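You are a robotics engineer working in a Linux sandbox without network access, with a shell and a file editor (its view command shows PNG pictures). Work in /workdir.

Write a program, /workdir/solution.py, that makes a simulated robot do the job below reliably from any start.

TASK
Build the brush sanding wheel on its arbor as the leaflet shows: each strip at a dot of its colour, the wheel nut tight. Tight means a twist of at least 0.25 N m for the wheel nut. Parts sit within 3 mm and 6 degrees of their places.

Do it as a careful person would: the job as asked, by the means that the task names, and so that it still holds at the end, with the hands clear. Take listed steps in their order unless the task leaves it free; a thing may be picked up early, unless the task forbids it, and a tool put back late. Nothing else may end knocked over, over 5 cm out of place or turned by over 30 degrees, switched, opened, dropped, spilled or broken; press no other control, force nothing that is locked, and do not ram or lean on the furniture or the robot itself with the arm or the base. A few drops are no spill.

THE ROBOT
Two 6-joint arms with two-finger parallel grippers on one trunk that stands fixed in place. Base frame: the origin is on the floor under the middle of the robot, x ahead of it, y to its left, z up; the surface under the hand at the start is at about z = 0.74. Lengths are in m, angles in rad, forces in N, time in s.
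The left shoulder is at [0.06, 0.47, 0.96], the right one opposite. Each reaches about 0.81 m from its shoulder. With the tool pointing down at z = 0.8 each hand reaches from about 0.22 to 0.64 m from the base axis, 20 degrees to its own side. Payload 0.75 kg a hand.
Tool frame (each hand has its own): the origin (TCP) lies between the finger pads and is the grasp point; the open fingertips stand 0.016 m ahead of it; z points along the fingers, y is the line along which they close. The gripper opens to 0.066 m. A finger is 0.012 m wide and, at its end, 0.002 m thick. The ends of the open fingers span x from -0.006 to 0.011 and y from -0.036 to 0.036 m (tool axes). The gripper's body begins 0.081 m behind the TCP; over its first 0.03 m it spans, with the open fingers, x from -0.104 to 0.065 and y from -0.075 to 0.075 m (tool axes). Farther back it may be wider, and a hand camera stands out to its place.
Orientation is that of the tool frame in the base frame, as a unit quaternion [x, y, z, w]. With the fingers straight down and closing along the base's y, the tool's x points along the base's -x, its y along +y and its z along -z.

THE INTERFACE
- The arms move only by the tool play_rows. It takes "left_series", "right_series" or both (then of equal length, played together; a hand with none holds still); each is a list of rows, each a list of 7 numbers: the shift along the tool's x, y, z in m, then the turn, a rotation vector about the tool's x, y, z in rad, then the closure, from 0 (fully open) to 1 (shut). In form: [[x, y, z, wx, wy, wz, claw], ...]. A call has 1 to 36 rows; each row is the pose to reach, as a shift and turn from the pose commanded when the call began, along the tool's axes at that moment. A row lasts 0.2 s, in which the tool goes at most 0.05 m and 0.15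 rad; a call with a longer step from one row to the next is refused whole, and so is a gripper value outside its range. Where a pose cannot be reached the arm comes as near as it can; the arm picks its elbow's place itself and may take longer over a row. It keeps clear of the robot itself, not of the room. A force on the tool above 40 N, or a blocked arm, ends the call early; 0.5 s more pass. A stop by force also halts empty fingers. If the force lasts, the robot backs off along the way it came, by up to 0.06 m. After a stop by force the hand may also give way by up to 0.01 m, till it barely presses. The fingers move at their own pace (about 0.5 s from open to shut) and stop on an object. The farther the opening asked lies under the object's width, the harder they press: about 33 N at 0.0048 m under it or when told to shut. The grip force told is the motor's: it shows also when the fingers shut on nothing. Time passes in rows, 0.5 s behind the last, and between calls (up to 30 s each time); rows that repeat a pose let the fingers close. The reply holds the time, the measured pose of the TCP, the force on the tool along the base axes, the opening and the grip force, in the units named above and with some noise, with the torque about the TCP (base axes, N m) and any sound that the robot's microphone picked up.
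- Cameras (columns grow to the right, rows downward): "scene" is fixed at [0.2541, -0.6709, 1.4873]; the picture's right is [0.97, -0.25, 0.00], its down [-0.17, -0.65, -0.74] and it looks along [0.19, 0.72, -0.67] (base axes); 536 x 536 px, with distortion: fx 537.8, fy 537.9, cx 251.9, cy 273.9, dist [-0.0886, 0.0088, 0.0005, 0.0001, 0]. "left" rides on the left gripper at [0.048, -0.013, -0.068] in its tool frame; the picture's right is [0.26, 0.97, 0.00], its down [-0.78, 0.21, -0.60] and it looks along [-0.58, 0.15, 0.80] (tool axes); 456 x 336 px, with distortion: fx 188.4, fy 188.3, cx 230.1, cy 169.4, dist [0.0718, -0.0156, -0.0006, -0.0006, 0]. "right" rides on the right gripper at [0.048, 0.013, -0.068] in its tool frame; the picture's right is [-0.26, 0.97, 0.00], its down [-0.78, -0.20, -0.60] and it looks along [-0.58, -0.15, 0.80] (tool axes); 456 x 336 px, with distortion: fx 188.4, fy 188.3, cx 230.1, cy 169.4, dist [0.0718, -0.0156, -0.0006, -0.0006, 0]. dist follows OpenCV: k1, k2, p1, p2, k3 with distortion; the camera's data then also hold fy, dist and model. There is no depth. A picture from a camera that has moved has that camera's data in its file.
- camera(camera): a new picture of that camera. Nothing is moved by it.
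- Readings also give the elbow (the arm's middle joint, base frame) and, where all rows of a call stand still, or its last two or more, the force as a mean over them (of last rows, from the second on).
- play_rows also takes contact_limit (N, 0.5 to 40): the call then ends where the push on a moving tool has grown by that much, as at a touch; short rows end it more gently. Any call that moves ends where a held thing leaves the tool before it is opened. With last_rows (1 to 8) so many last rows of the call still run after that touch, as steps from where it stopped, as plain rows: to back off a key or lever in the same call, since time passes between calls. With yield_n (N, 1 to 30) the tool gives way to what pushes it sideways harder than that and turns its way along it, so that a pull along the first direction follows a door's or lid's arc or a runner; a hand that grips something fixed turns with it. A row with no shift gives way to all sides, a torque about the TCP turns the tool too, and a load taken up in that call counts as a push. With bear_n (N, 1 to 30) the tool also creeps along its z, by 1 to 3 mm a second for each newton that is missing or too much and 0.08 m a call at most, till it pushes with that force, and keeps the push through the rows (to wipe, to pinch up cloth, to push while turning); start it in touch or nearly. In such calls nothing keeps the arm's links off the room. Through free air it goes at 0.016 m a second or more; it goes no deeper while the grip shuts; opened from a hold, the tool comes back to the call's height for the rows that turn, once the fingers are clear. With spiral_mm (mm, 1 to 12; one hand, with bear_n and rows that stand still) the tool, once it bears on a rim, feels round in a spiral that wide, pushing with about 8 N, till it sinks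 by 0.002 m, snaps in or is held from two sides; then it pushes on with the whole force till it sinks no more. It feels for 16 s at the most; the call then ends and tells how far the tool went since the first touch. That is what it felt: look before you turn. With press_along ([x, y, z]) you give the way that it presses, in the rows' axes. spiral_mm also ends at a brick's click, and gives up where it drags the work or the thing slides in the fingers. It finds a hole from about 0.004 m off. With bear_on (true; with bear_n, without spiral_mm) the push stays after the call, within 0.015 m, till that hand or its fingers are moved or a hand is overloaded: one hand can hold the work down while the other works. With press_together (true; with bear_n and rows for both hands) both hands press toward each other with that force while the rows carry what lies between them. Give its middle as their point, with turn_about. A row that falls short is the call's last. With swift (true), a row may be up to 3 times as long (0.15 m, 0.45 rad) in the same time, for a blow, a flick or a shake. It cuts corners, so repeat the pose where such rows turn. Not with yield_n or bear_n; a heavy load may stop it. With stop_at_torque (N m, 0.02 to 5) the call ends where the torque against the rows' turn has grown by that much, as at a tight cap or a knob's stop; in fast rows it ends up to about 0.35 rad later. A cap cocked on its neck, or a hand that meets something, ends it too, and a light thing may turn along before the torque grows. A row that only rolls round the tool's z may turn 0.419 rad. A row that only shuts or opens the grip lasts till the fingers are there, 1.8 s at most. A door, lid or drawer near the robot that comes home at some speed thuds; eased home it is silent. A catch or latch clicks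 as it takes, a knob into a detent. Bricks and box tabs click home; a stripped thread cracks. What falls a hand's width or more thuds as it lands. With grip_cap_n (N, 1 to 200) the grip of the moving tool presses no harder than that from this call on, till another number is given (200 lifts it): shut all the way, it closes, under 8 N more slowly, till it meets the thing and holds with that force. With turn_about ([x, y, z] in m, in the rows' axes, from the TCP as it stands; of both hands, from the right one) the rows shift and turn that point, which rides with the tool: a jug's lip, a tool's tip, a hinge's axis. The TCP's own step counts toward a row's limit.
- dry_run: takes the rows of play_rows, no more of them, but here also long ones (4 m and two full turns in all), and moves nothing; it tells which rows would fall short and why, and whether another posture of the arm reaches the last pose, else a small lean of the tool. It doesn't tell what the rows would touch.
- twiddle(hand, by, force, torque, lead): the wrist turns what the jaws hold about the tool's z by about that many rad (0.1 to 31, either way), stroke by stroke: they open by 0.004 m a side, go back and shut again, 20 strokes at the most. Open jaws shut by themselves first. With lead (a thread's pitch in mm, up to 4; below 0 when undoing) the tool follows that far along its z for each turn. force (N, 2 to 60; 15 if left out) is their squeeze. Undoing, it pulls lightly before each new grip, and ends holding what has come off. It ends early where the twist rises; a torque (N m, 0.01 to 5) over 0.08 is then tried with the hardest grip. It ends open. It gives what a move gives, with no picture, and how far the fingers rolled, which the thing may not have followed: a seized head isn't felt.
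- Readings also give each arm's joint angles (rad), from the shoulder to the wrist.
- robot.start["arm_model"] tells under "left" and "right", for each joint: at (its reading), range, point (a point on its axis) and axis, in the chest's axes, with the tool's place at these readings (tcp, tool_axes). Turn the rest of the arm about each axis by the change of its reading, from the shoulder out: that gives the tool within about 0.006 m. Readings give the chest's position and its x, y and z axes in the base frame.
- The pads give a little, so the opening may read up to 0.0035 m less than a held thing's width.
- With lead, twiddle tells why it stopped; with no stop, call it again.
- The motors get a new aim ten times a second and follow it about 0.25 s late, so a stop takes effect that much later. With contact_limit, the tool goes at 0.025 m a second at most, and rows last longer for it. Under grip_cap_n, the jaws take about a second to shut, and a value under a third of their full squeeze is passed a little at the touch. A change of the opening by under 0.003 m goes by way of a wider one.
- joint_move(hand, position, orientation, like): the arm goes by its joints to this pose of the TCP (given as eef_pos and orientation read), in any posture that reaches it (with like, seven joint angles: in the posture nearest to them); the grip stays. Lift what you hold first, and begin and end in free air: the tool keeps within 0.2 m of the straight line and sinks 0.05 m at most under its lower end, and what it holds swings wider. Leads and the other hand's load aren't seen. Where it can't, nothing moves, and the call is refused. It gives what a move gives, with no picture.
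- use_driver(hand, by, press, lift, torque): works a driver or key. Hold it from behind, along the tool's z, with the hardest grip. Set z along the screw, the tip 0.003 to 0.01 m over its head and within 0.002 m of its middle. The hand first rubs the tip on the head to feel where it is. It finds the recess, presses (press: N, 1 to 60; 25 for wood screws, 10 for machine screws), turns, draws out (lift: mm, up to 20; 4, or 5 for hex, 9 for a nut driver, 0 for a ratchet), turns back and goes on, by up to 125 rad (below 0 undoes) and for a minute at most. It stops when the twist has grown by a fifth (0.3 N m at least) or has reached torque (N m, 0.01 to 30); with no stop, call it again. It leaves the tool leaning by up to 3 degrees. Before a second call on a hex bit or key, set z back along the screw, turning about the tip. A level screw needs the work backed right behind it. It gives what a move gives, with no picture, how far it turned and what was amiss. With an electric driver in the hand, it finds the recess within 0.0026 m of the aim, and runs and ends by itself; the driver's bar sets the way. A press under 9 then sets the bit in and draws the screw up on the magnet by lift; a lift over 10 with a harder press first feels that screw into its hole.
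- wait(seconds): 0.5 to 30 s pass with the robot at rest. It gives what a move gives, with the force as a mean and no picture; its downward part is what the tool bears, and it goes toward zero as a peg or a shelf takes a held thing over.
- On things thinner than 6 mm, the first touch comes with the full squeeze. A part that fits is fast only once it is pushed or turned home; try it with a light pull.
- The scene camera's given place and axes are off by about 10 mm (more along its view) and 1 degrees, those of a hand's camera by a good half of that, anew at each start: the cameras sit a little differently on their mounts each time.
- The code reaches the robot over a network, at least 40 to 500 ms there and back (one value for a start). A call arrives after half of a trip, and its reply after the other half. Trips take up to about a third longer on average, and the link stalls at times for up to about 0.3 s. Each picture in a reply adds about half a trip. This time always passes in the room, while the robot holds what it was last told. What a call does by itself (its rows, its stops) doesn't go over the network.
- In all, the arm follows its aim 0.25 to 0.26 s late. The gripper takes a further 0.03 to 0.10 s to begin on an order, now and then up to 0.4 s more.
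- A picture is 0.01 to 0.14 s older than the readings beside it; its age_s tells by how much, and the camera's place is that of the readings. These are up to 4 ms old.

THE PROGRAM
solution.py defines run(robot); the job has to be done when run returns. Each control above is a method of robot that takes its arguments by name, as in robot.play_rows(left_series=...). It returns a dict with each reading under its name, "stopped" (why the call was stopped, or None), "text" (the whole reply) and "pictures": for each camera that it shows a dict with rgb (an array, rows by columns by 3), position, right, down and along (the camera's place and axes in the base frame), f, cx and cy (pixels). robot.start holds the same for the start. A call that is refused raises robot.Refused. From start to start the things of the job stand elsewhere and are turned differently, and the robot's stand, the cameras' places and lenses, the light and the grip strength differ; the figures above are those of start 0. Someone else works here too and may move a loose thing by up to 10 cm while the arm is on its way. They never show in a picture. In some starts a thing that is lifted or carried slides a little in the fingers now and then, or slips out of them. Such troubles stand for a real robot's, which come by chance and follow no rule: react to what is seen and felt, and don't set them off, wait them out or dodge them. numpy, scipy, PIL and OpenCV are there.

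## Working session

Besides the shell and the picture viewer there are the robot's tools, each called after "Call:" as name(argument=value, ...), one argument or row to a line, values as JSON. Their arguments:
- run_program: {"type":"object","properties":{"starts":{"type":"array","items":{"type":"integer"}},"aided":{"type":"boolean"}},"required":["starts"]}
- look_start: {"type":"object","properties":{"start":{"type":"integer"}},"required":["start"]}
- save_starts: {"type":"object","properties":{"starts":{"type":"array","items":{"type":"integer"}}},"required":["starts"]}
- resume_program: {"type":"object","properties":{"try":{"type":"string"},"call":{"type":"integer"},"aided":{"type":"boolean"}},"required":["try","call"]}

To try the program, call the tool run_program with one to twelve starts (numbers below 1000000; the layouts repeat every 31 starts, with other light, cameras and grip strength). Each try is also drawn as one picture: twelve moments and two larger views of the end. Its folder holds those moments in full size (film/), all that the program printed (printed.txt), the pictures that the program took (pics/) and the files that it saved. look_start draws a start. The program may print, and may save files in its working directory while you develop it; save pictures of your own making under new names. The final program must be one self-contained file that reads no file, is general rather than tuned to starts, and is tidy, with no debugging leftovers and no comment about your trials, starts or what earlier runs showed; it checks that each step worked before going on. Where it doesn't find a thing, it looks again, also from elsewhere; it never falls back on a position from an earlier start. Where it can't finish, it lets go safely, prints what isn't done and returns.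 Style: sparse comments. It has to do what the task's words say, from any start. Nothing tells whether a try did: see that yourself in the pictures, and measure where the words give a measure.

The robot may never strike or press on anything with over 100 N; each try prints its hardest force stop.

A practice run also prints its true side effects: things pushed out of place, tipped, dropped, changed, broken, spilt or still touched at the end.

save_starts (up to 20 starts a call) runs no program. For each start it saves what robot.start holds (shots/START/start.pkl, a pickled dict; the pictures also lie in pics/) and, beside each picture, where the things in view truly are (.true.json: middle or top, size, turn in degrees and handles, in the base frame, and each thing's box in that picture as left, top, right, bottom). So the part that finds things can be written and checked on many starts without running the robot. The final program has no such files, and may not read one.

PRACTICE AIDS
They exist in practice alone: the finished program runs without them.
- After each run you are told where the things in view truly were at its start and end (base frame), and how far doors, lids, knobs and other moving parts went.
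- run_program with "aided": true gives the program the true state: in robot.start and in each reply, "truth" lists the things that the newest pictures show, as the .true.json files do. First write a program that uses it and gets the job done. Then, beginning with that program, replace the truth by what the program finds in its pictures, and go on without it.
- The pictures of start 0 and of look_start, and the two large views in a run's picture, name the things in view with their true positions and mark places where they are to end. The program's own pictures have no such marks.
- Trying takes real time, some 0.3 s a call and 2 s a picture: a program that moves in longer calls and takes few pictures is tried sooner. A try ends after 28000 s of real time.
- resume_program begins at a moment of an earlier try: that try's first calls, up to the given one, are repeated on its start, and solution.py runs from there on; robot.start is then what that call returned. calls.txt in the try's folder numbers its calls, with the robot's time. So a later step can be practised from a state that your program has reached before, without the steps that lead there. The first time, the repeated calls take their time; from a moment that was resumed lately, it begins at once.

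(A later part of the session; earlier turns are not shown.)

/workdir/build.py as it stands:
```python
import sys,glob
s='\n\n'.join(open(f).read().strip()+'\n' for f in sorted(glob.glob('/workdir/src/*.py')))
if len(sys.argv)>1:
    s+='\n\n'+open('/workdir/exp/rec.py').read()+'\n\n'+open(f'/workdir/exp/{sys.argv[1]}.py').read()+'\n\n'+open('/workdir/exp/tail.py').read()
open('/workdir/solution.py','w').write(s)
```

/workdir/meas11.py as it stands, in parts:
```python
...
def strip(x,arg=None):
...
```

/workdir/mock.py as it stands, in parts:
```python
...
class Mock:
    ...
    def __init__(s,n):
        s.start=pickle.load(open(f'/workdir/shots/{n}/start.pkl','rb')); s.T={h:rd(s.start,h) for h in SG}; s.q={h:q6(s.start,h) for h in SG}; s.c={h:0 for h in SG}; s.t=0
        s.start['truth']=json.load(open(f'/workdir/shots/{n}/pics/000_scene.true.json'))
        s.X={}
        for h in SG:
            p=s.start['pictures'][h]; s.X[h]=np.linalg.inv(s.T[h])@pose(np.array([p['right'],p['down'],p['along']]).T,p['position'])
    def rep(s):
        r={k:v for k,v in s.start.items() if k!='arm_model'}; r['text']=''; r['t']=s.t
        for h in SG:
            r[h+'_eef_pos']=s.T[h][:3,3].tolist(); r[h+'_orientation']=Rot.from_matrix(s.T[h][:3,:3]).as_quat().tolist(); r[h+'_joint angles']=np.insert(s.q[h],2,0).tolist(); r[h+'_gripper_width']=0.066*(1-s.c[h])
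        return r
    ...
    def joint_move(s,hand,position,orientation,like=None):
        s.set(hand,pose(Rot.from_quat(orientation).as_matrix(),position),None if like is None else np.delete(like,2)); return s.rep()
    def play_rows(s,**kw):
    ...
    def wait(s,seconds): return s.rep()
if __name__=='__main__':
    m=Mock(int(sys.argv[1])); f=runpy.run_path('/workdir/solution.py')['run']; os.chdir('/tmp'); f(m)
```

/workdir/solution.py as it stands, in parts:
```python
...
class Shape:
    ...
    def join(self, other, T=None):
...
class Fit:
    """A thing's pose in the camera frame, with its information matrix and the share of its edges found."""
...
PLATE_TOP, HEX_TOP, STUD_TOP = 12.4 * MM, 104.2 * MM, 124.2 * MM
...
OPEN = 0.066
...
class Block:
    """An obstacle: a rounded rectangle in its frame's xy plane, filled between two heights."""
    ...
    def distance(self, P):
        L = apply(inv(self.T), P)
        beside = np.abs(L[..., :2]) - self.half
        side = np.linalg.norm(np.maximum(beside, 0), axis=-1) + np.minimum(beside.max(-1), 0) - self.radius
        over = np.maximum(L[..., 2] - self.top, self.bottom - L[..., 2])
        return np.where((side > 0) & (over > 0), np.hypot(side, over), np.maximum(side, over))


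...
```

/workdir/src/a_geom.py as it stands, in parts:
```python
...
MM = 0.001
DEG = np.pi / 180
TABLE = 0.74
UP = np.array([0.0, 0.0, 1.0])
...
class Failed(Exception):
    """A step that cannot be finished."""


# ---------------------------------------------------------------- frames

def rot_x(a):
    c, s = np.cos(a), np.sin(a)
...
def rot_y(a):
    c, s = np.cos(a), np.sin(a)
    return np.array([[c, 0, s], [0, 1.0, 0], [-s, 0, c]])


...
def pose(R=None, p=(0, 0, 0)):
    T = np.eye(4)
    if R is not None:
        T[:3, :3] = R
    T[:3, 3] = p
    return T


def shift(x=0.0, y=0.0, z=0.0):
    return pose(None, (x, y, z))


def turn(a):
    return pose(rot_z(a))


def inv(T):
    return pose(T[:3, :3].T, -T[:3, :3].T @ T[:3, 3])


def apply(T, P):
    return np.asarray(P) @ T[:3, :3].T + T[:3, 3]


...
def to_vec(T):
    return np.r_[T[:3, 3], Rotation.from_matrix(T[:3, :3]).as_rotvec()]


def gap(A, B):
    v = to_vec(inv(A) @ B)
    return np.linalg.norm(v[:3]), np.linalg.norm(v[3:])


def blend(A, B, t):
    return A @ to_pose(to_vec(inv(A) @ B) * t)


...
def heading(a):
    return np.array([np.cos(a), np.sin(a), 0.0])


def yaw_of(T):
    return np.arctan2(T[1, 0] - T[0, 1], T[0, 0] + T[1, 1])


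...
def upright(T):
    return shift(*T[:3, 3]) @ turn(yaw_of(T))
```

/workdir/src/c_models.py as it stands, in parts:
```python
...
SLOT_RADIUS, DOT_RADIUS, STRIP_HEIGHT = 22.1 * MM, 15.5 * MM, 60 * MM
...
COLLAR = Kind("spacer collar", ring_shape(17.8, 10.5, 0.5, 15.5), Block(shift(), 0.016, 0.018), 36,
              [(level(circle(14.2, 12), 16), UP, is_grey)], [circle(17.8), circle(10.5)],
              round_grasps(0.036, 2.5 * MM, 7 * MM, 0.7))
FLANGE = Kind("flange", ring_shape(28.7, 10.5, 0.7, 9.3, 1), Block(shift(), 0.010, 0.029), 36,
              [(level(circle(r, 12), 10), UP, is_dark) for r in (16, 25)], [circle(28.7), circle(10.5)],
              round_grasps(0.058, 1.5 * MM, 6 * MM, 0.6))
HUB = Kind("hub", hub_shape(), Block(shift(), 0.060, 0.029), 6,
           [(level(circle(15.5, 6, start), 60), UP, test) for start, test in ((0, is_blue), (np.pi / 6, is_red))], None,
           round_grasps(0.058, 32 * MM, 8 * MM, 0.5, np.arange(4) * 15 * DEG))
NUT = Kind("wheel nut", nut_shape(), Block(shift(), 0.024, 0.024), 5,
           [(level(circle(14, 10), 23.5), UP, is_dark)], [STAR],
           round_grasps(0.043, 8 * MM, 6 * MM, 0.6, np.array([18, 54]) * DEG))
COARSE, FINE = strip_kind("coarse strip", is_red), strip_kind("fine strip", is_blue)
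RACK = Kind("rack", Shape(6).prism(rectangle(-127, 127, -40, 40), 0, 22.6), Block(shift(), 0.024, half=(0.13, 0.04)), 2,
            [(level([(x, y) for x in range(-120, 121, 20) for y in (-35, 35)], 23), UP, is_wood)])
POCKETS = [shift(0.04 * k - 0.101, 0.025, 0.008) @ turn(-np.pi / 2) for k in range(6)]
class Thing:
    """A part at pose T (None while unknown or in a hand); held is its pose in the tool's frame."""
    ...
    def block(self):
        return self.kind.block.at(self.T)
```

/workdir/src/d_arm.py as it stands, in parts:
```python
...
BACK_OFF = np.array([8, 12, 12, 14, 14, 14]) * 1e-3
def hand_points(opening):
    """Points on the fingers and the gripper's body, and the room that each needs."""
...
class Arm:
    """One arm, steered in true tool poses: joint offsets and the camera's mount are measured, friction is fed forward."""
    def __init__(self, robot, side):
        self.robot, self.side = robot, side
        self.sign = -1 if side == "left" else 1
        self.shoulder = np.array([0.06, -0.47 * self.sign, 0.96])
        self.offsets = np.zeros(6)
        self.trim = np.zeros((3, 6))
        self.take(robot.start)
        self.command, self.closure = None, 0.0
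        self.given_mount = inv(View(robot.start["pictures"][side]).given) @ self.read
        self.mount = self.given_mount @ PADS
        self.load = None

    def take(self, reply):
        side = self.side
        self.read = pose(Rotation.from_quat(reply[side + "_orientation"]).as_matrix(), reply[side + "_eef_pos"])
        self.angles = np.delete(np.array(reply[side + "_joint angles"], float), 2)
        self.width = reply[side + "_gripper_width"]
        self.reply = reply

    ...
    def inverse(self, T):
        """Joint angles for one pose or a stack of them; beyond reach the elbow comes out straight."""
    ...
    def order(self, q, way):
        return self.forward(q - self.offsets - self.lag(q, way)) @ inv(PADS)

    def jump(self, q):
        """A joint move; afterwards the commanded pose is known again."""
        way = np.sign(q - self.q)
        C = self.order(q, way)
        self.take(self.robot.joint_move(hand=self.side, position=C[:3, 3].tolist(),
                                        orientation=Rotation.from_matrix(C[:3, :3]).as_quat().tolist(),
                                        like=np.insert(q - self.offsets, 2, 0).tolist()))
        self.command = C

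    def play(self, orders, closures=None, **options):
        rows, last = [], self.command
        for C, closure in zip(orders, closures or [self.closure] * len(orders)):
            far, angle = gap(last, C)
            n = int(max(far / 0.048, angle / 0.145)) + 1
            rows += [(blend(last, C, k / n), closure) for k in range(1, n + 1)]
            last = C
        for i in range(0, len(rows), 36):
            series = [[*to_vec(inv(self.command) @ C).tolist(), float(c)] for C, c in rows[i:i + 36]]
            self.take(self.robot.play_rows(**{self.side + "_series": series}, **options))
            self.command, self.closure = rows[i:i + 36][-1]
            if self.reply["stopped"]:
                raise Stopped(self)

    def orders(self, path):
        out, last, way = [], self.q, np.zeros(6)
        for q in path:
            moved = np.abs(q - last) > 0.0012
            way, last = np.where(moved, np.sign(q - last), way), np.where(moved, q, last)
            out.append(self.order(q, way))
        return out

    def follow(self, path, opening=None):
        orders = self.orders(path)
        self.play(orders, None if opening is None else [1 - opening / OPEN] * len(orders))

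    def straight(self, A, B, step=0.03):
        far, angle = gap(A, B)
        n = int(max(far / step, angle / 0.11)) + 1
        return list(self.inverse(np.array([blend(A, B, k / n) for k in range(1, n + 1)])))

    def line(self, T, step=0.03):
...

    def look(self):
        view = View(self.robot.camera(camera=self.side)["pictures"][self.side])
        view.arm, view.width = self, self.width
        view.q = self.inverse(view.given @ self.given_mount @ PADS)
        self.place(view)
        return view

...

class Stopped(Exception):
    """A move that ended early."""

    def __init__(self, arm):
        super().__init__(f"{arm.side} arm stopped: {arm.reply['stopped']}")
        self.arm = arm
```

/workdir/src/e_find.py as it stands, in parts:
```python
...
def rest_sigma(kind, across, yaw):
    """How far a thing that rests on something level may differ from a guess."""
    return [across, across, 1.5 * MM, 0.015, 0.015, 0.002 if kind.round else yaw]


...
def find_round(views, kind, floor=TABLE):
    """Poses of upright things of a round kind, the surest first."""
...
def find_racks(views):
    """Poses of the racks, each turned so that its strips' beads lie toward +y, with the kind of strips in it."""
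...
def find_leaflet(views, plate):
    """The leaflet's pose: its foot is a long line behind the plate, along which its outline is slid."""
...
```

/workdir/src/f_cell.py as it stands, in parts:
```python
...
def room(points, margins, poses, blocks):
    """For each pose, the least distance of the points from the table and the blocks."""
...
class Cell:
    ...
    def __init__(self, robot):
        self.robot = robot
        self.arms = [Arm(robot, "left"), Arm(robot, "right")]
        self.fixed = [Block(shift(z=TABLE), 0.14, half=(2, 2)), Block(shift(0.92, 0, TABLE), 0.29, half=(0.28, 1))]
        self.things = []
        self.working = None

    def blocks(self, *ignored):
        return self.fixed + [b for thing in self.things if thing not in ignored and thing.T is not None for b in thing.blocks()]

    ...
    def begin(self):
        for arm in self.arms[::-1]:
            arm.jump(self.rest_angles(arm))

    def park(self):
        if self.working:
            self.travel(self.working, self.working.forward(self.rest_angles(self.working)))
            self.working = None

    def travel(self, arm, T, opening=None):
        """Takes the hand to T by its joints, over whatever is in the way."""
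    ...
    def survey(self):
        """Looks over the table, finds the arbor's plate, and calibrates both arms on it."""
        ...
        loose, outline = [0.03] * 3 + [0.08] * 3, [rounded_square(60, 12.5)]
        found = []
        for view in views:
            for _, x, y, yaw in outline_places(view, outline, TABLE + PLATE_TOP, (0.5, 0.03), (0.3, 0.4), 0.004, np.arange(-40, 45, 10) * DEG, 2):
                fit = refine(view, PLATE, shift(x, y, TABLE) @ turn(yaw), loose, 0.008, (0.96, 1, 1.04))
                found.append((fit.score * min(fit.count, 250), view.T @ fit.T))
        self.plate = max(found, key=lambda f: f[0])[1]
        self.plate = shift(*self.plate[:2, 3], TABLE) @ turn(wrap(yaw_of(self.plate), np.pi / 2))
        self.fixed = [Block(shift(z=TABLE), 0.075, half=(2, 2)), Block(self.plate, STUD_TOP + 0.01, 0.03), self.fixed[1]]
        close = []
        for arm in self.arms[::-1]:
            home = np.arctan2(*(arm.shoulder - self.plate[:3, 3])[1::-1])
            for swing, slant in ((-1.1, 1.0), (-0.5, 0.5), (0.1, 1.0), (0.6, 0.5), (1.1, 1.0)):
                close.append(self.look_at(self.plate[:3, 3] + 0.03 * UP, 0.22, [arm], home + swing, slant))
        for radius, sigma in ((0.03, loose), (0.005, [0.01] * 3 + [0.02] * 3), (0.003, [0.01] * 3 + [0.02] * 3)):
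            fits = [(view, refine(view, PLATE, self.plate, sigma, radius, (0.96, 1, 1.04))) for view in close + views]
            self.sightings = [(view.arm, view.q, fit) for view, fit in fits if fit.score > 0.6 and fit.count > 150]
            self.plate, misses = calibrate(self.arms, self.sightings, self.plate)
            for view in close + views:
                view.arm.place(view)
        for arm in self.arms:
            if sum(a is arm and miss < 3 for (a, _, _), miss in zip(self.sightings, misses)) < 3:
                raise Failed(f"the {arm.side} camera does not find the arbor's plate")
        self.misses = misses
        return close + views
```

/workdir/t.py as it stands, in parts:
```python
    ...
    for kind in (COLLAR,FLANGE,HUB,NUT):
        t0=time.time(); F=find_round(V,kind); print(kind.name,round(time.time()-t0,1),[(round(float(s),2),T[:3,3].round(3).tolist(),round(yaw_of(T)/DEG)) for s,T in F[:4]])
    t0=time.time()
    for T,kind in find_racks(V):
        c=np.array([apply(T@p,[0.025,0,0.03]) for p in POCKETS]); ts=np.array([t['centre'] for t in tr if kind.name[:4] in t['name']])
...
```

```bash
cd /workdir && python3 - <<'E'
s=open('src/d_arm.py').read()
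a=s.index("    def jump(self, q):"); b=s.index("    def look(self):")
s=s[:a]+'''    def jump(self, q):
        """A joint move; afterwards the commanded pose is known again."""
        C = self.order(q, np.sign(q - self.q) * (np.abs(q - self.q) > 0.002))
        self.take(self.robot.joint_move(hand=self.side, position=C[:3, 3].tolist(),
                                        orientation=Rotation.from_matrix(C[:3, :3]).as_quat().tolist(),
                                        like=np.insert(q - self.offsets, 2, 0).tolist()))
        self.command = C

    def regain(self):
        """After a call that ended early, commands the pose at which the arm stands."""
        try:
            self.jump(self.q)
        except self.robot.Refused:
            self.command = self.read

    def play(self, orders, openings=None, **options):
        rows, last = [], self.command
        for C, closure in zip(orders, [1 - o / OPEN for o in openings] if openings else [self.closure] * len(orders)):
            far, angle = gap(last, C)
            n = int(max(far / 0.048, angle / 0.145)) + 1
            rows += [(blend(last, C, k / n), closure) for k in range(1, n + 1)]
            last = C
        for i in range(0, len(rows), 36):
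            series = [[*to_vec(inv(self.command) @ C).tolist(), float(c)] for C, c in rows[i:i + 36]]
            self.take(self.robot.play_rows(**{self.side + "_series": series}, **options))
            self.command, self.closure = rows[i:i + 36][-1]
            why = self.reply["stopped"] or next((v for k, v in self.reply.items() if "out of reach" in k), None)
            if why:
                self.regain()
                raise Stopped(f"the {self.side} arm stopped: {why}")

    def orders(self, path):
        out, last, way = [], self.q, np.zeros(6)
        for q in path:
            moved = np.abs(q - last) > 0.0012
            way, last = np.where(moved, np.sign(q - last), way), np.where(moved, q, last)
            out.append(self.order(q, way))
        return out

    def follow(self, path, opening=None):
        self.play(self.orders(path), None if opening is None else [opening] * len(path))

    def straight(self, A, B, step):
        far, angle = gap(A, B)
        n = int(max(far / step, angle / 0.11)) + 1
        return list(self.inverse(np.array([blend(A, B, k / n) for k in range(1, n + 1)])))

    def line(self, T, step=0.015):
        self.follow(self.straight(self.T, T, step))

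    def run_in(self, T, start):
        """Goes to T by way of start with every joint first backed off, so that friction holds each by a like amount."""
        goal, first = self.inverse(T), self.inverse(start)
        self.way = way = np.where(goal < first, -1.0, 1.0)
        step = max(2.1 * MM, gap(T, start)[0] / 7)
        self.play([self.order(first - way * BACK_OFF, -way)] * 2 +
                  [self.order(q, way) for q in [first - 0.4 * way * BACK_OFF] + self.straight(start, T, step)])

    def learn(self, T):
        """Takes the miss of a run into T as a correction for the next runs."""
        where = self.way.astype(int), np.arange(6)
        self.trim[where] = np.clip(self.trim[where] + 0.65 * np.clip(self.q - self.inverse(T), -0.012, 0.012), -0.025, 0.025)

    def reach(self, T, start, tolerance, tries, point=(0, 0, 0)):
        """Runs in until the point (tool frame) is where it lies at pose T; returns the miss."""
        for _ in range(tries):
            self.run_in(T, start)
            miss = np.linalg.norm(apply(self.T, point) - apply(T, point))
            self.learn(T)
            if miss < tolerance:
                break
        return miss

    def press_on(self, poses):
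        """Carries the last run on through these poses."""
        self.play([self.order(q, self.way) for q in self.inverse(np.array(poses))])

    def grip(self, *openings):
        self.play([self.command] * len(openings), [min(opening, OPEN) for opening in openings])
        return self.width

'''+s[b:]
s=s[:s.index("class Stopped")].rstrip()+"\n"
s=s.replace("self.command, self.closure = None, 0.0","self.command, self.closure, self.way = None, 0.0, np.zeros(6)")
open('src/d_arm.py','w').write(s)
s=open('src/a_geom.py').read()
s=s.replace('''    """A step that cannot be finished."""
''','''    """A step that cannot be finished."""


class Stopped(Failed):
    """A move that ended early."""
''')
open('src/a_geom.py','w').write(s)

s=open('src/f_cell.py').read()
s=s.replace('''        self.fixed = [Block(shift(z=TABLE), 0.14, half=(2, 2)), Block(shift(0.92, 0, TABLE), 0.29, half=(0.28, 1))]
        self.things = []''','''        self.stand = Block(shift(), 0.91, half=(0.165, 1))
        self.leaflet = Block(shift(0.92, 0, TABLE), 0.29, half=(0.28, 1))
        self.unknown = [Block(shift(z=TABLE), 0.14, half=(2, 2))]
        self.plate, self.arbor, self.things = None, [], []''')
s=s.replace('''        return self.fixed + [b for thing in self.things if thing not in ignored and thing.T is not None for b in thing.blocks()]''',
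'''        return ([self.stand, self.leaflet] + self.unknown + self.arbor +
                [thing.block() for thing in self.things if thing not in ignored and thing.T is not None])''')
s=s.replace('''        self.fixed = [Block(shift(z=TABLE), 0.075, half=(2, 2)), Block(self.plate, STUD_TOP + 0.01, 0.03), self.fixed[1]]
''','''        self.unknown = [Block(shift(z=TABLE), 0.075, half=(2, 2)), Block(self.plate, STUD_TOP + 0.01, 0.03)]
''')
s=s.replace('''        self.misses = misses
''','''        self.arbor = [Block(self.plate, PLATE_TOP, 0.012, (0.048, 0.048)), Block(self.plate, HEX_TOP, 0.01),
                      Block(self.plate, STUD_TOP, 0.006)]
        self.arbor += [Block(self.plate @ shift(x, y), PLATE_TOP + 0.008, 0.008) for x in (-0.045, 0.045) for y in (-0.045, 0.045)]
        leaflet = find_leaflet(views, self.plate)
        if leaflet is not None:
            self.leaflet = Block(leaflet @ pose(rot_y(0.514)) @ shift(0.1), 0.29, half=(0.103, 0.23), bottom=-0.1)
''')
open('src/f_cell.py','w').write(s)
E
cat > src/g_handle.py <<'E'
# ---------------------------------------------------------------- picking and placing

STAND_OFF = 0.04
REGRASP_COST = 2.0


class Lost(Failed):
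    """A thing that is not where it was taken to be."""


class Handler(Cell):
    """Finds loose things, and brings them to where they are wanted, changing the hold on the table if need be."""

    def take_stock(self):
        views = self.survey()
        for kind, count in ((HUB, 1), (FLANGE, 2), (NUT, 1), (COLLAR, 1)):
            for _ in range(count):
                self.things.append(Thing(kind))
                self.spot(views, self.things[-1])
        for T, kind in find_racks(views)[:2]:
            rack = Thing(RACK, T)
            self.things.append(rack)
            for pocket in POCKETS:
                self.things.append(Thing(kind, T @ pocket))
                self.things[-1].rack = rack
        self.unknown = []

    def spot(self, views, thing):
        """Gives the thing the surest pose in these views that no other thing takes up."""
        others = self.arbor + [self.leaflet] + [other.block() for other in self.things if other is not thing and other.T is not None]
        for score, T in find_round(views, thing.kind):
            if score > 0.5 and min(block.distance(apply(T, thing.kind.middle)) for block in others) > 0.01:
                thing.T = T
                return True
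        return False

    def hold_costs(self, thing, places, rise):
        """For each place, arm and grasp: the cost of the best turn of the thing, and which turn that is."""
        kind, blocks = thing.kind, self.blocks(thing)
        turned = (np.array(places)[:, None] @ kind.turns).reshape(-1, 4, 4)
        cost = np.full((len(turned), 2, len(kind.grasps)), np.inf)
        for (a, arm), (g, grasp) in itertools.product(enumerate(self.arms), enumerate(kind.grasps)):
            T = turned @ grasp.T
            slack = np.min([arm.slack(P) for P in (T, T @ shift(z=-STAND_OFF - 0.015), shift(z=rise) @ T)], 0)
            k = np.flatnonzero(slack > 0.04)
            if len(k):
                free = np.min([room(*hand_points(grasp.opening), P, blocks) for P in (T[k], T[k] @ shift(z=-STAND_OFF))], 0)
                cost[k, a, g] = (grasp.cost + 4 * np.maximum(0.3 - slack[k], 0) + 150 * np.maximum(0.005 - free, 0) +
                                 1500 * np.maximum(-free, 0) + np.where(free < -0.004, np.inf, 0))
        cost = cost.reshape(len(places), len(kind.turns), 2, -1)
        return cost.min(1), cost.argmin(1)

    def stations(self, thing):
        """Free places on the table at which the thing may be stood."""
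        spots = np.array([(x, y, TABLE) for x in np.arange(0.33, 0.5, 0.02) for y in np.arange(-0.3, 0.33, 0.02)])
        free = np.min([block.distance(spots + 0.005 * UP) for block in self.blocks(thing)], 0)
        chosen = []
        for spot in spots[np.argsort(-np.minimum(free, 0.075) + 0.02 * np.abs(spots[:, 1]) + 0.05 * np.abs(spots[:, 0] - 0.37))]:
            if len(chosen) < 8 and all(np.linalg.norm(spot - other) > 0.07 for other, _ in chosen):
                chosen.append((spot, free[(spots == spot).all(1)][0]))
        return [(shift(*spot) @ turn(yaw) @ shift(-thing.kind.middle[0]), 40 * max(0.075 - space, 0))
                for spot, space in chosen if space > 0.04 for yaw in np.arange(0, 359 / len(thing.kind.turns), 15) * DEG]

    def route(self, thing, goals, rise):
        """The arm and grasp for the next move, the turn at the pick, where the thing goes, and the goal's number if it is one."""
        pick, pick_turn = self.hold_costs(thing, [thing.T], 0.04)
        put, put_turn = self.hold_costs(thing, goals, rise)
        places = list(goals)
        if (pick + put).min() - pick.min() - put.min() > REGRASP_COST or not np.isfinite((pick + put).min()):
            stations, tight = zip(*self.stations(thing))
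            at, at_turn = self.hold_costs(thing, stations, 0.04)
            direct = put
            for _ in range(2):
                onward = (at + put.min(0)).min((1, 2)) + REGRASP_COST + np.array(tight)
                put = np.r_[direct, at + onward[:, None, None]]
            places, put_turn = places + list(stations), np.r_[put_turn, at_turn]
        n, a, g = np.unravel_index((pick + put).argmin(), put.shape)
        if not np.isfinite((pick + put)[n, a, g]):
            raise Failed(f"no hold takes the {thing.kind.name} to its place")
        turns = thing.kind.turns
        return (self.arms[a], thing.kind.grasps[g], turns[pick_turn[0, a, g]], places[n] @ turns[put_turn[n, a, g]],
                n if n < len(goals) else None)

    def pick(self, arm, thing, grasp, turned):
        kind, T = thing.kind, thing.T @ turned
        self.travel(arm, T @ grasp.T @ shift(z=-STAND_OFF - 0.012), grasp.opening)
        for _ in range(3):
            ready = T @ grasp.T @ shift(z=-STAND_OFF)
            arm.reach(ready, ready @ shift(z=-0.008), np.inf, 1)
            fit = sight(arm.look(), kind, T, rest_sigma(kind, 0.008, 0.12), 0.012)
            if fit.score < 0.5:
                raise Lost(f"the {kind.name} is not where it was")
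            (far, angle), T = gap(T, upright(fit.world)), upright(fit.world)
            thing.T = T
            if far < 0.008 and angle < 0.12:
                break
        goal = T @ grasp.T
        if arm.reach(goal, goal @ shift(z=-0.03), 0, 1) > 1.8 * MM:
            arm.reach(goal, goal @ shift(z=-0.008), 1.8 * MM, 2)
        thing.held = inv(arm.T) @ T
        thing.held[1, 3] = inv(grasp.T)[1, 3]
        if abs(arm.grip(0) - grasp.width) > 0.004:
            self.let_go(arm, grasp.opening)
            raise Lost(f"the grip missed the {kind.name}")
        arm.load, arm.pinch, thing.T = thing, arm.width, None
        arm.line(shift(z=0.04) @ arm.T, 0.008)

    def let_go(self, arm, opening):
        width = arm.width
        arm.grip(*(min(width + more, opening) for more in (0.004, 0.008)), opening)
        if arm.load:
            arm.load.T, arm.load = arm.T @ arm.load.held, None
        arm.line(arm.T @ shift(z=-STAND_OFF), 0.01)

    def check_hold(self, arm):
        """Measures how the thing sits in the hand; returns the picture."""
        thing, view = arm.load, arm.look()
        best = Fit(None)
        for swing in (0, -0.12, 0.12, -0.25, 0.25, -0.4, 0.4):
            if best.score < 0.65 and abs(arm.width - arm.pinch) < 0.004:
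                guess = view.tool @ pose(rot_y(swing), (0, 0, 0.009)) @ shift(z=-0.009) @ thing.held
                sigma = [0.004] * 3 + [0.05, 0.05, 0.002 if thing.kind.round else 0.05]
                best = max(best, sight(view, thing.kind, guess, sigma, 0.004, (0.97, 1, 1.03)), key=lambda fit: fit.score)
        if best.score < 0.4:
            raise Lost(f"the {thing.kind.name} is not in the hand")
        thing.held = inv(view.tool) @ best.world
        return view

    def hover(self, arm, T):
        """Carries the held thing to pose T, coming down on it, and looks."""
        goal = T @ inv(arm.load.held)
        if gap(arm.T, goal)[0] > 0.02:
            self.travel(arm, shift(z=0.012) @ goal)
        arm.reach(goal, shift(z=0.006) @ goal, np.inf, 1)
        return self.check_hold(arm)

    def set_down(self, arm, T, opening):
        self.hover(arm, shift(z=0.012) @ T)
        goal = T @ inv(arm.load.held)
        arm.reach(shift(z=0.003) @ goal, shift(z=0.009) @ goal, 1.5 * MM, 2)
        arm.press_on([shift(z=z * MM) @ goal for z in (1.5, 0, -1.5, -2.5)])
        thing = arm.load
        self.let_go(arm, opening)
        thing.T = shift(z=TABLE - thing.T[2, 3]) @ upright(thing.T)

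    def fetch(self, thing, goals, rise):
        """Ends with the thing in a hand that can take it to a goal: the arm, the grasp, that pose and its number."""
        for _ in range(4):
            arm, grasp, turned, target, number = self.route(thing, goals, rise)
            self.pick(arm, thing, grasp, turned)
            thing.rack = None
            if number is not None:
                return arm, grasp, target, number
            self.set_down(arm, target, grasp.opening)
        raise Failed(f"the {thing.kind.name} does not get into a fit hold")
E
cat > src/h_job.py <<'E'
# ---------------------------------------------------------------- the job

class Job(Handler):
    """The steps of the leaflet."""

    def sunk(self, arm, mouth):
        return mouth[2, 3] - (arm.T @ arm.load.held)[2, 3]

    def enter(self, arm, mouth, tolerance, radius):
        """Brings the held thing's foot down into a close fit, feeling round if it lands on the rim."""
        held = arm.load.held
        goal = mouth @ inv(held)
        arm.reach(shift(z=0.003) @ goal, shift(z=0.009) @ goal, tolerance, 3, held[:3, 3])
        arm.press_on([shift(z=-z * MM) @ goal for z in (-1.5, 0, 1.5, 3, 5, 7)])
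        if self.sunk(arm, mouth) < 0.004:
            turns = np.linspace(0, 1, 31)[1:]
            arm.press_on([shift(*(radius * t * heading(6 * np.pi * t) - 0.007 * UP)) @ goal for t in turns] +
                         [shift(z=-0.007) @ goal] * 2)
        return self.sunk(arm, mouth) >= 0.004

    def slide_on(self, thing, height):
        """Puts a ring or the hub on the arbor, down to this height."""
        seat = self.plate @ shift(z=height)
        arm, grasp, seat, _ = self.fetch(thing, [seat], STUD_TOP - height + 0.025)
        mouth = shift(z=HEX_TOP - height) @ seat
        self.hover(arm, shift(z=STUD_TOP - HEX_TOP + 0.008) @ mouth)
        for _ in range(5):
            arm.line(shift(z=0.012) @ mouth @ inv(thing.held), 0.006)
            if self.enter(arm, mouth, 1.0 * MM, 0.005):
                break
            self.hover(arm, shift(z=0.008) @ mouth)
        else:
            raise Failed(f"the {thing.kind.name} does not go onto the arbor")
        arm.line(shift(z=-0.003) @ seat @ inv(thing.held), 0.005)
        self.let_go(arm, grasp.opening)
        thing.T, thing.fitted = seat, True
        return sight(arm.look(), thing.kind, seat, [0.003] * 3 + [0.02] * 3, 0.004)
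E
cat > exp/rec.py <<'E'
import pickle as _pk, time as _time, traceback as _tb, functools as _ft
np.set_printoptions(linewidth=200,suppress=True,precision=1)
_out=open('out.txt','w',buffering=1); _R=[None]
def say(*a): print(*a,file=_out)
class Rec:
    def __init__(s,r): s.r=r; s.start=r.start; s.Refused=r.Refused; s.log=[]; s.pics=[]; s.tag=''; s.last=r.start; s.extra={'fits':[]}; s.n0=0; _R[0]=s
    def __getattr__(s,n):
        def f(**kw):
            rep=getattr(s.r,n)(**kw)
            if n=='camera':
                p=rep['pictures'][kw['camera']]
                s.pics.append(dict(p,tag=s.tag,cam=kw['camera'],call=s.n0+len(s.log)+1,truth=rep.get('truth'),state={k:v for k,v in s.last.items() if k not in('pictures','text','truth','arm_model')}))
            else: s.last=rep
            s.log.append((n,kw,{k:v for k,v in rep.items() if k not in('pictures','truth')},s.tag))
            return rep
        return f
    def save(s): _pk.dump({'log':s.log,'pics':s.pics,'extra':s.extra},open('log.pkl','wb'))
_KINDS={k.name:k for k in (COLLAR,FLANGE,HUB,NUT,COARSE,FINE,RACK)}
def _enc(o,job):
    if isinstance(o,Kind): return ('K',o.name)
    if isinstance(o,Thing): return ('T',job.things.index(o))
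    if isinstance(o,Arm): return ('A',job.arms.index(o))
    if isinstance(o,Block): return ('B',dict(o.__dict__))
    if isinstance(o,list): return ('L',[_enc(x,job) for x in o])
    return ('V',o)
def _dec(e,job):
    k,v=e
    if k=='K': return _KINDS[v]
    if k=='T': return job.things[v]
    if k=='A': return job.arms[v]
    if k=='B': b=Block.__new__(Block); b.__dict__.update(v); return b
    if k=='L': return [_dec(x,job) for x in v]
    return v
def checkpoint(job,name):
    r=_R[0]; E=lambda o,skip=():{k:_enc(v,job) for k,v in o.__dict__.items() if k not in skip+('robot','reply','sightings')}
    st=dict(job=E(job,('arms','things')),arms=[E(a) for a in job.arms],things=[E(t) for t in job.things],call=r.n0+len(r.log),t=r.last['t'],q=r.last['left_joint angles']+r.last['right_joint angles'])
    r.extra.setdefault('cp',{})[name]=st; r.extra.update(plate=job.plate,offsets=[a.offsets for a in job.arms],mounts=[a.mount for a in job.arms],given=[a.given_mount for a in job.arms])
    say('== checkpoint',name,'call',st['call'],'t',st['t'])
def restore(r,run,name):
    st=_pk.load(open(f'/workdir/runs/{run}/log.pkl','rb'))['extra']['cp'][name]
    job=Job.__new__(Job); job.robot=r; job.arms=[Arm.__new__(Arm) for _ in st['arms']]; job.things=[Thing(None) for _ in st['things']]
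    for o,d in [(job,st['job'])]+list(zip(job.arms,st['arms']))+list(zip(job.things,st['things'])): o.__dict__.update({k:_dec(v,job) for k,v in d.items()})
    for a in job.arms: a.robot=r
    r.n0=st['call']; rep=r.wait(seconds=0.5)
    say('restored',st['t'],rep['t'],np.abs(np.array(rep['left_joint angles']+rep['right_joint angles'])-st['q']).max())
    for a in job.arms: a.take(rep)
    return job
def _short(v):
    if isinstance(v,Thing): return v.kind.name
    if isinstance(v,Kind): return v.name
    if isinstance(v,Arm): return v.side
    if isinstance(v,Grasp): return 'g(%d,%d)'%(np.arctan2(-v.T[1,2],-v.T[0,2])/DEG,round(np.arccos(-v.T[2,2])/DEG))
    if isinstance(v,np.ndarray) and v.shape==(4,4): return '[%.1f %.1f %.1f %.0f]'%(*v[:3,3]*1000,yaw_of(v)/DEG)
    if isinstance(v,(bool,np.bool_,int,np.integer,str)) or v is None: return str(v)
    if isinstance(v,(float,np.floating)): return '%.4g'%v
    if isinstance(v,tuple): return '('+' '.join(map(_short,v))+')'
    return '.'
_depth=[0]
def trace(cls,*names):
    for n in names:
        def w(f,n):
            def g(self,*a,**k):
                r=_R[0]; old=r.tag; r.tag=n; say(' '*_depth[0]+f'>{n}',*map(_short,a),f"@{r.n0+len(r.log)} t{r.last['t']:.0f}"); _depth[0]+=1
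                try:
                    res=f(self,*a,**k)
                    if _short(res) not in('None','.'): say(' '*_depth[0]+'=',_short(res))
                    return res
                except Exception as e: say(' '*_depth[0]+'!',type(e).__name__,e); raise
                finally: _depth[0]-=1; r.tag=old
            return g
        if hasattr(cls,n): setattr(cls,n,w(getattr(cls,n),n))
_sight=sight; _quiet=[0]
def sight(view,kind,guess,*a,**k):
    f=_sight(view,kind,guess,*a,**k)
    if not _quiet[0]:
        _R[0].extra['fits'].append((view.n,kind.name,inv(view.T)@guess,f.T,f.score))
        say(' '*_depth[0]+f'see#{view.n}',kind.name,'%.2f'%f.score,f.count,to_vec(inv(guess)@f.world)*1000)
    return f
def _hush(f):
    def g(*a,**k):
        _quiet[0]+=1
        try: return f(*a,**k)
        finally: _quiet[0]-=1
    return g
for _n in ('find_round','find_racks','find_strips','find_fallen'):
    if _n in globals(): globals()[_n]=_hush(globals()[_n])
_look=Arm.look
def _l(s): v=_look(s); v.n=len(_R[0].pics)-1; return v
Arm.look=_l
_learn=Arm.learn
def _le(s,T):
    p=s.load.held[:3,3] if s.load else np.zeros(3); say(' '*_depth[0]+'miss',(apply(s.T,p)-apply(T,p))*1000,'rot',to_vec(s.T@inv(T))[3:]*1000); _learn(s,T)
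Arm.learn=_le
trace(Arm,'grip','regain')
trace(Job,'route','pick','set_down','let_go','check_hold','enter','sunk','slide_on','fit_strip','push_home','start_nut','screw_nut','stroke','search','recover','spot','salvage','step')
E
cat > exp/tail.py <<'E'
def run(robot):
    r=Rec(robot); t0=_time.time(); c0=_time.process_time()
    try: experiment(r)
    except Exception: say(_tb.format_exc()); print(_tb.format_exc()[-400:])
    finally: say('real',round(_time.time()-t0),'cpu',round(_time.process_time()-c0),'robot',r.last['t']); r.save()
E
cat > exp/e3.py <<'E'
def experiment(r):
    job=Job(r); job.begin(); job.take_stock(); checkpoint(job,'stock')
    for t in job.things:
        if t.rack is None: say(t.kind.name,_short(t.T))
    say('plate',_short(job.plate),[a.offsets*1000 for a in job.arms])
    h=PLATE_TOP
    for kind in (COLLAR,FLANGE,HUB):
        t=next(t for t in job.things if t.kind is kind)
        job.slide_on(t,h); h+=kind.block.top; checkpoint(job,kind.name)
    job.park(); checkpoint(job,'parked')
E
python3 build.py e3 && cat > mock2.py <<'E'
# offline run: replays survey pictures of a logged run, then fakes perfect perception
import sys,os,types,pickle,numpy as np
src=open('/workdir/solution.py').read(); os.chdir('/tmp'); sys.path.insert(0,'/workdir')
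from mock import Mock
G={'__name__':'sol'}; exec(compile(src,'solution.py','exec'),G); globals().update({k:v for k,v in G.items() if k[0]!='_'})
n=int(sys.argv[1]); m=Mock(n); L=pickle.load(open(f'/workdir/runs/010_start{n}/log.pkl','rb'))
pics=iter(L['pics'][:24]); cam0=m.camera
import io,contextlib
def cam(camera):
    p=next(pics,None)
    if p is not None: assert p['cam']==camera; return {'pictures':{camera:p}}
    with contextlib.redirect_stdout(io.StringIO()): return cam0(camera)
m.camera=cam
s0=G['_sight']
def fake(view,kind,guess,*a,**k):
    if view.n<24: return s0(view,kind,guess,*a,**k)
    f=Fit(inv(view.T)@guess,None,1.0,100); f.world=guess; return f
G['_sight']=fake
p0=Job.pick
def pk(self,arm,thing,grasp,turned):
    m.w=grasp.width; return p0(self,arm,thing,grasp,turned)
Job.pick=pk; m.w=0; rep0=m.rep
def rep():
    r=rep0(); r['stopped']=None
    for h in('left','right'): r[h+'_gripper_width']=max(m.w,r[h+'_gripper_width'])
    return r
m.rep=rep; Arm.lag=lambda s,q,w:np.zeros(6)
G['run'](m)
E
time python3 mock2.py 14; cat /tmp/out.txt | head -90
```

```text
>spot . hub @52 t78
 = True
>spot . flange @52 t78
 = True
>spot . flange @52 t78
 = True
>spot . wheel nut @52 t78
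 = True
>spot . spacer collar @52 t78
 = True
== checkpoint stock call 52 t 78.2
hub [435.3 137.8 739.5 -3]
flange [551.1 -167.7 740.8 0]
flange [554.6 143.4 739.7 -0]
wheel nut [409.9 -92.1 740.0 33]
spacer collar [434.1 -14.4 740.4 -0]
rack [535.0 334.3 740.0 9]
rack [450.9 -284.7 740.0 8]
plate [532.8 32.9 740.4 0] [array([  6.2,   1.4,  -4.8, -22.1, -33.9,  25. ]), array([-13.9,  -0.6,   0.9,  33.4, -38.6,   1.2])]
>slide_on spacer collar 0.0124 @52 t78
 >route spacer collar . 0.1368 @52 t78
  = (left g(0,40) [0.0 0.0 0.0 160] [532.8 32.9 752.8 160] 0)
 >pick left spacer collar g(0,40) [0.0 0.0 0.0 160] @52 t78
  miss [ 0. -0.  0.] rot [-0. -0.  0.]
  see#24 spacer collar 1.00 100 [0. 0. 0. 0. 0. 0.]
  miss [ 0. -0.  0.] rot [-0. -0. -0.]
  >grip 0 @56 t86
   = 0.036
 miss [-0. -0.  0.] rot [-0. -0. -0.]
 >check_hold left @60 t93
  see#25 spacer collar 1.00 100 [0. 0. 0. 0. 0. 0.]
 >enter left [532.8 32.9 844.6 160] 0.001 0.005 @62 t94
  miss [-0. -0.  0.] rot [-0. -0. -0.]
  >sunk left [532.8 32.9 844.6 160] @64 t98
   = 0.007
  >sunk left [532.8 32.9 844.6 160] @64 t98
   = 0.007
  = True
 >let_go left 0.058 @65 t103
  >grip 0.04 0.044 0.058 @65 t103
   = 0.058
 see#26 spacer collar 1.00 100 [0. 0. 0. 0. 0. 0.]
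== checkpoint spacer collar call 68 t 105.30000000000003
>slide_on flange 0.0284 @68 t105
 >route flange . 0.1208 @68 t105
  = (right g(0,40) [0.0 0.0 0.0 170] [532.8 32.9 768.8 -130] 0)
 >pick right flange g(0,40) [0.0 0.0 0.0 170] @68 t105
  miss [ 0. -0. -0.] rot [-0.  0.  0.]
  see#27 flange 1.00 100 [0. 0. 0. 0. 0. 0.]
  miss [ 0. -0. -0.] rot [0. 0. 0.]
  >grip 0 @73 t122
   = 0.058
 miss [ 0. -0.  0.] rot [ 0. -0.  0.]
 >check_hold right @77 t131
  see#28 flange 1.00 100 [0. 0. 0. 0. 0. 0.]
 >enter right [532.8 32.9 844.6 -130] 0.001 0.005 @79 t133
  miss [ 0. -0.  0.] rot [-0. -0.  0.]
  >sunk right [532.8 32.9 844.6 -130] @81 t136
   = 0.007
  >sunk right [532.8 32.9 844.6 -130] @81 t136
   = 0.007
  = True
 >let_go right 0.066 @82 t140
  >grip 0.062 0.066 0.066 @82 t140
   = 0.066
 see#29 flange 1.00 100 [0. 0. 0. 0. 0. 0.]
== checkpoint flange call 85 t 143.10000000000005
>slide_on hub 0.0384 @85 t143
 >route hub . 0.1108 @85 t143
  = (left g(15,30) [0.0 0.0 0.0 60] [532.8 32.9 778.8 120] 0)
 >pick left hub g(15,30) [0.0 0.0 0.0 60] @85 t143
  miss [-0. -0.  0.] rot [-0. -0.  0.]
  see#30 hub 1.00 100 [0. 0. 0. 0. 0. 0.]
  miss [-0.  0.  0.] rot [-0.  0. -0.]
  >grip 0 @90 t159
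   = 0.058
 miss [-0. -0.  0.] rot [-0.  0.  0.]
 >check_hold left @94 t168
  see#31 hub 1.00 100 [0. 0. 0. 0. 0. 0.]
 >enter left [532.8 32.9 844.6 120] 0.001 0.005 @96 t169
  miss [-0.  0.  0.] rot [0. 0. 0.]
  >sunk left [532.8 32.9 844.6 120] @98 t173
   = 0.007
  >sunk left [532.8 32.9 844.6 120] @98 t173
   = 0.007
  = True
 >let_go left 0.066 @99 t176
  >grip 0.062 0.066 0.066 @99 t176
   = 0.066
 see#32 hub 1.00 100 [0. 0. 0. 0. 0. 0.]
real	0m19.760s
user	0m19.336s
sys	0m0.517s
```

```bash
cd /workdir && cat >> src/h_job.py <<'E'

    def fit_strip(self, strip, hub, slots):
        """Slides the strip into one of these slots; returns which."""
        places = [turn(slot * np.pi / 6) @ shift(SLOT_RADIUS, 0, STRIP_HEIGHT) for slot in slots]
        arm, grasp, _, n = self.fetch(strip, [hub.T @ place @ shift(z=-STRIP_DEPTH) for place in places], STRIP_DEPTH + 0.025)
        mouth = hub.T @ places[n]
        for _ in range(6):
            view = self.hover(arm, shift(z=0.007) @ mouth)
            view.blockers.append((arm.mount @ strip.held, strip.kind.shape.solids))
            fit = sight(view, HUB, hub.T, [0.003] * 3 + [0.015, 0.015, 0.04], 0.003)
            mouth = fit.world @ places[n]
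            if self.enter(arm, mouth, 0.7 * MM, 0.0035):
                break
        else:
            raise Failed(f"the {strip.kind.name} does not go into its slot")
        arm.line(shift(z=-STRIP_DEPTH) @ mouth @ inv(strip.held), 0.004)
        self.sunk(arm, mouth)
        view = self.check_hold(arm)
        view.blockers.append((arm.mount @ strip.held, strip.kind.shape.solids))
        sight(view, HUB, fit.world, [0.003] * 3 + [0.015, 0.015, 0.04], 0.003)
        self.let_go(arm, grasp.opening)
        strip.T, strip.fitted = hub.T @ places[n] @ shift(z=-STRIP_HEIGHT), True
        arm.look()
        return slots[n]
E
sed -i 's/^class Job(Handler):/STRIP_DEPTH = 0.025\n\n\nclass Job(Handler):/' src/h_job.py
cat >> exp/e3.py <<'E'
    hub=next(t for t in job.things if t.kind is HUB); hub.T=job.plate@shift(z=h-0.06)
    slots=[1,3,5,7,9,11]
    for k in range(3):
        s=min((t for t in job.things if t.kind is COARSE and not t.fitted),key=lambda t:t.T[0,3])
        slots.remove(job.fit_strip(s,hub,slots)); checkpoint(job,'red%d'%k)
    job.park()
E
python3 build.py e3 && time python3 mock2.py 14; grep -A1 '>route' /tmp/out.txt | grep = ; tail -3 /tmp/out.txt; (sleep 200; ps aux --sort=-rss | head -8 | cut -c1-200 > /tmp/ps.txt) > /dev/null 2>&1 &
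```

```text
  = (left g(0,40) [0.0 0.0 0.0 160] [532.8 32.9 752.8 160] 0)
  = (right g(0,40) [0.0 0.0 0.0 170] [532.8 32.9 768.8 -130] 0)
  = (left g(15,30) [0.0 0.0 0.0 60] [532.8 32.9 778.8 120] 0)
  = (left g(89,30) [0.0 0.0 0.0 0] [532.8 55.0 813.8 90] 1)
  = (left g(-90,25) [0.0 0.0 0.0 0] [513.7 21.8 813.8 -150] 2)
  = (left g(89,30) [0.0 0.0 0.0 0] [552.0 44.0 813.8 30] 0)
 = 1
== checkpoint red2 call 151 t 269.6000000000001
real 22 cpu 22 robot 274.7000000000001
real	0m22.691s
user	0m22.315s
sys	0m0.471s
```

Call:
run_program(
  starts=[14,0,23],
  aided=true,
)

```text
start 14: the program ran to its end; ended at 418 s after 183 calls; force stops 0; side effects: none; picture: runs/012_start14/film.png
truly, at the start (base frame, m): spacer collar middle [0.426, -0.017, 0.748], turned -178.0 degrees; flange middle [0.547, 0.143, 0.745], turned -2.0 degrees; flange middle [0.544, -0.169, 0.745], turned 51.0 degrees; slotted hub middle [0.428, 0.137, 0.77], turned 146.0 degrees; coarse brush strip middle [0.429, 0.312, 0.778], turned -79.0 degrees; coarse brush strip middle [0.469, 0.32, 0.778], turned -79.0 degrees; coarse brush strip middle [0.508, 0.327, 0.778], turned -79.0 degrees; coarse brush strip middle [0.547, 0.335, 0.778], turned -79.0 degrees; coarse brush strip middle [0.586, 0.343, 0.778], turned -79.0 degrees; coarse brush strip middle [0.625, 0.351, 0.778], turned -79.0 degrees; fine brush strip middle [0.345, -0.299, 0.778], turned -82.0 degrees; fine brush strip middle [0.384, -0.294, 0.778], turned -82.0 degrees; fine brush strip middle [0.424, -0.289, 0.778], turned -82.0 degrees; fine brush strip middle [0.463, -0.283, 0.778], turned -82.0 degrees; fine brush strip middle [0.503, -0.278, 0.778], turned -82.0 degrees; fine brush strip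 middle [0.543, -0.273, 0.778], turned -82.0 degrees
truly, at the end (base frame, m): spacer collar middle [0.525, 0.032, 0.762], turned 178.0 degrees; flange middle [0.547, 0.143, 0.745], turned -2.0 degrees; flange middle [0.525, 0.032, 0.775], turned 109.0 degrees; slotted hub middle [0.525, 0.032, 0.81], turned -154.0 degrees; coarse brush strip middle [0.528, 0.079, 0.81], turned 85.0 degrees; coarse brush strip middle [0.483, 0.011, 0.81], turned -154.0 degrees; coarse brush strip middle [0.567, 0.053, 0.81], turned 27.0 degrees; coarse brush strip middle [0.548, 0.335, 0.778], turned -79.0 degrees; coarse brush strip middle [0.587, 0.343, 0.778], turned -79.0 degrees; coarse brush strip middle [0.626, 0.351, 0.778], turned -79.0 degrees; fine brush strip middle [0.345, -0.299, 0.778], turned -82.0 degrees; fine brush strip middle [0.384, -0.294, 0.778], turned -82.0 degrees; fine brush strip middle [0.424, -0.289, 0.778], turned -82.0 degrees; fine brush strip middle [0.463, -0.283, 0.778], turned -82.0 degrees; fine brush strip middle [0.503, -0.278, 0.778], turned -82.0 degrees; fine brush strip middle [0.543, -0.273, 0.778], turned -82.0 degrees

start 0: the program ran to its end; ended at 337 s after 164 calls; force stops 0; side effects: none; picture: runs/012_start0/film.png
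truly, at the start (base frame, m): spacer collar middle [0.414, 0.178, 0.748], turned -41.0 degrees; flange middle [0.382, 0.094, 0.745], turned -7.0 degrees; flange middle [0.523, -0.059, 0.745], turned 138.0 degrees; slotted hub middle [0.527, 0.124, 0.77], turned -1.0 degrees; coarse brush strip middle [0.439, 0.338, 0.778], turned -80.0 degrees; coarse brush strip middle [0.478, 0.345, 0.778], turned -80.0 degrees; coarse brush strip middle [0.517, 0.352, 0.778], turned -80.0 degrees; coarse brush strip middle [0.557, 0.359, 0.778], turned -80.0 degrees; coarse brush strip middle [0.596, 0.366, 0.778], turned -80.0 degrees; coarse brush strip middle [0.636, 0.373, 0.778], turned -80.0 degrees; fine brush strip middle [0.313, -0.314, 0.778], turned -71.0 degrees; fine brush strip middle [0.35, -0.3, 0.778], turned -71.0 degrees; fine brush strip middle [0.388, -0.287, 0.778], turned -71.0 degrees; fine brush strip middle [0.426, -0.274, 0.778], turned -71.0 degrees; fine brush strip middle [0.463, -0.26, 0.778], turned -71.0 degrees; fine brush strip middle [0.501, -0.247, 0.778], turned -71.0 degrees
truly, at the end (base frame, m): spacer collar middle [0.525, 0.032, 0.762], turned 69.0 degrees; flange middle [0.382, 0.094, 0.745], turned -7.0 degrees; flange middle [0.525, 0.032, 0.775], turned 119.0 degrees; slotted hub middle [0.525, 0.032, 0.81], turned 30.0 degrees; coarse brush strip middle [0.525, 0.079, 0.81], turned 90.0 degrees; coarse brush strip middle [0.484, 0.008, 0.81], turned -149.0 degrees; coarse brush strip middle [0.566, 0.055, 0.81], turned 28.0 degrees; coarse brush strip middle [0.557, 0.359, 0.778], turned -80.0 degrees; coarse brush strip middle [0.596, 0.366, 0.778], turned -80.0 degrees; coarse brush strip middle [0.636, 0.373, 0.778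], turned -80.0 degrees; fine brush strip middle [0.313, -0.314, 0.778], turned -71.0 degrees; fine brush strip middle [0.35, -0.3, 0.778], turned -71.0 degrees; fine brush strip middle [0.388, -0.287, 0.778], turned -71.0 degrees; fine brush strip middle [0.426, -0.274, 0.778], turned -71.0 degrees; fine brush strip middle [0.463, -0.26, 0.778], turned -71.0 degrees; fine brush strip middle [0.501, -0.247, 0.778], turned -71.0 degrees

start 23: the program ran to its end; ended at 81 s after 52 calls; force stops 0; side effects: none; picture: runs/012_start23/film.png
truly, at the start (base frame, m): spacer collar middle [0.618, -0.074, 0.748], turned -100.0 degrees; flange middle [0.491, 0.159, 0.745], turned 146.0 degrees; flange middle [0.418, -0.004, 0.745], turned 170.0 degrees; slotted hub middle [0.544, -0.127, 0.77], turned -111.0 degrees; coarse brush strip middle [0.478, 0.292, 0.778], turned -84.0 degrees; coarse brush strip middle [0.518, 0.296, 0.778], turned -84.0 degrees; coarse brush strip middle [0.557, 0.3, 0.778], turned -84.0 degrees; coarse brush strip middle [0.597, 0.304, 0.778], turned -84.0 degrees; coarse brush strip middle [0.637, 0.308, 0.778], turned -84.0 degrees; coarse brush strip middle [0.677, 0.312, 0.778], turned -84.0 degrees; fine brush strip middle [0.411, -0.325, 0.778], turned -78.0 degrees; fine brush strip middle [0.45, -0.317, 0.778], turned -78.0 degrees; fine brush strip middle [0.489, -0.308, 0.778], turned -78.0 degrees; fine brush strip middle [0.528, -0.3, 0.778], turned -78.0 degrees; fine brush strip middle [0.568, -0.291, 0.778], turned -78.0 degrees; fine brush strip middle [0.607, -0.283, 0.778], turned -78.0 degrees
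truly, at the end (base frame, m): spacer collar middle [0.618, -0.074, 0.748], turned -100.0 degrees; flange middle [0.491, 0.159, 0.745], turned 146.0 degrees; flange middle [0.418, -0.004, 0.745], turned 170.0 degrees; slotted hub middle [0.544, -0.127, 0.77], turned -111.0 degrees; coarse brush strip middle [0.478, 0.292, 0.778], turned -84.0 degrees; coarse brush strip middle [0.518, 0.296, 0.778], turned -84.0 degrees; coarse brush strip middle [0.557, 0.3, 0.778], turned -84.0 degrees; coarse brush strip middle [0.597, 0.304, 0.778], turned -84.0 degrees; coarse brush strip middle [0.637, 0.308, 0.778], turned -84.0 degrees; coarse brush strip middle [0.677, 0.312, 0.778], turned -84.0 degrees; fine brush strip middle [0.411, -0.325, 0.778], turned -78.0 degrees; fine brush strip middle [0.45, -0.317, 0.778], turned -78.0 degrees; fine brush strip middle [0.489, -0.308, 0.778], turned -78.0 degrees; fine brush strip middle [0.528, -0.3, 0.778], turned -78.0 degrees; fine brush strip middle [0.568, -0.291, 0.778], turned -78.0 degrees; fine brush strip middle [0.607, -0.283, 0.778], turned -78.0 degrees
solution.py:1181: RuntimeWarning: invalid value encountered in scalar subtract
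  if (pick + put).min() - pick.min() - put.min() > REGRASP_COST or not np.isfinite((pick + put).min()):
ine 1261, in fetch
    arm, grasp, turned, target, number = self.route(thing, goals, rise)
                                         ~~~~~~~~~~^^^^^^^^^^^^^^^^^^^^
  File "solution.py", line 1400, in g
    res=f(self,*a,**k)
  File "solution.py", line 1191, in route
    raise Failed(f"no hold takes the {thing.kind.name} to its place")
<run_path>.Failed: no hold takes the spacer collar to its place
```

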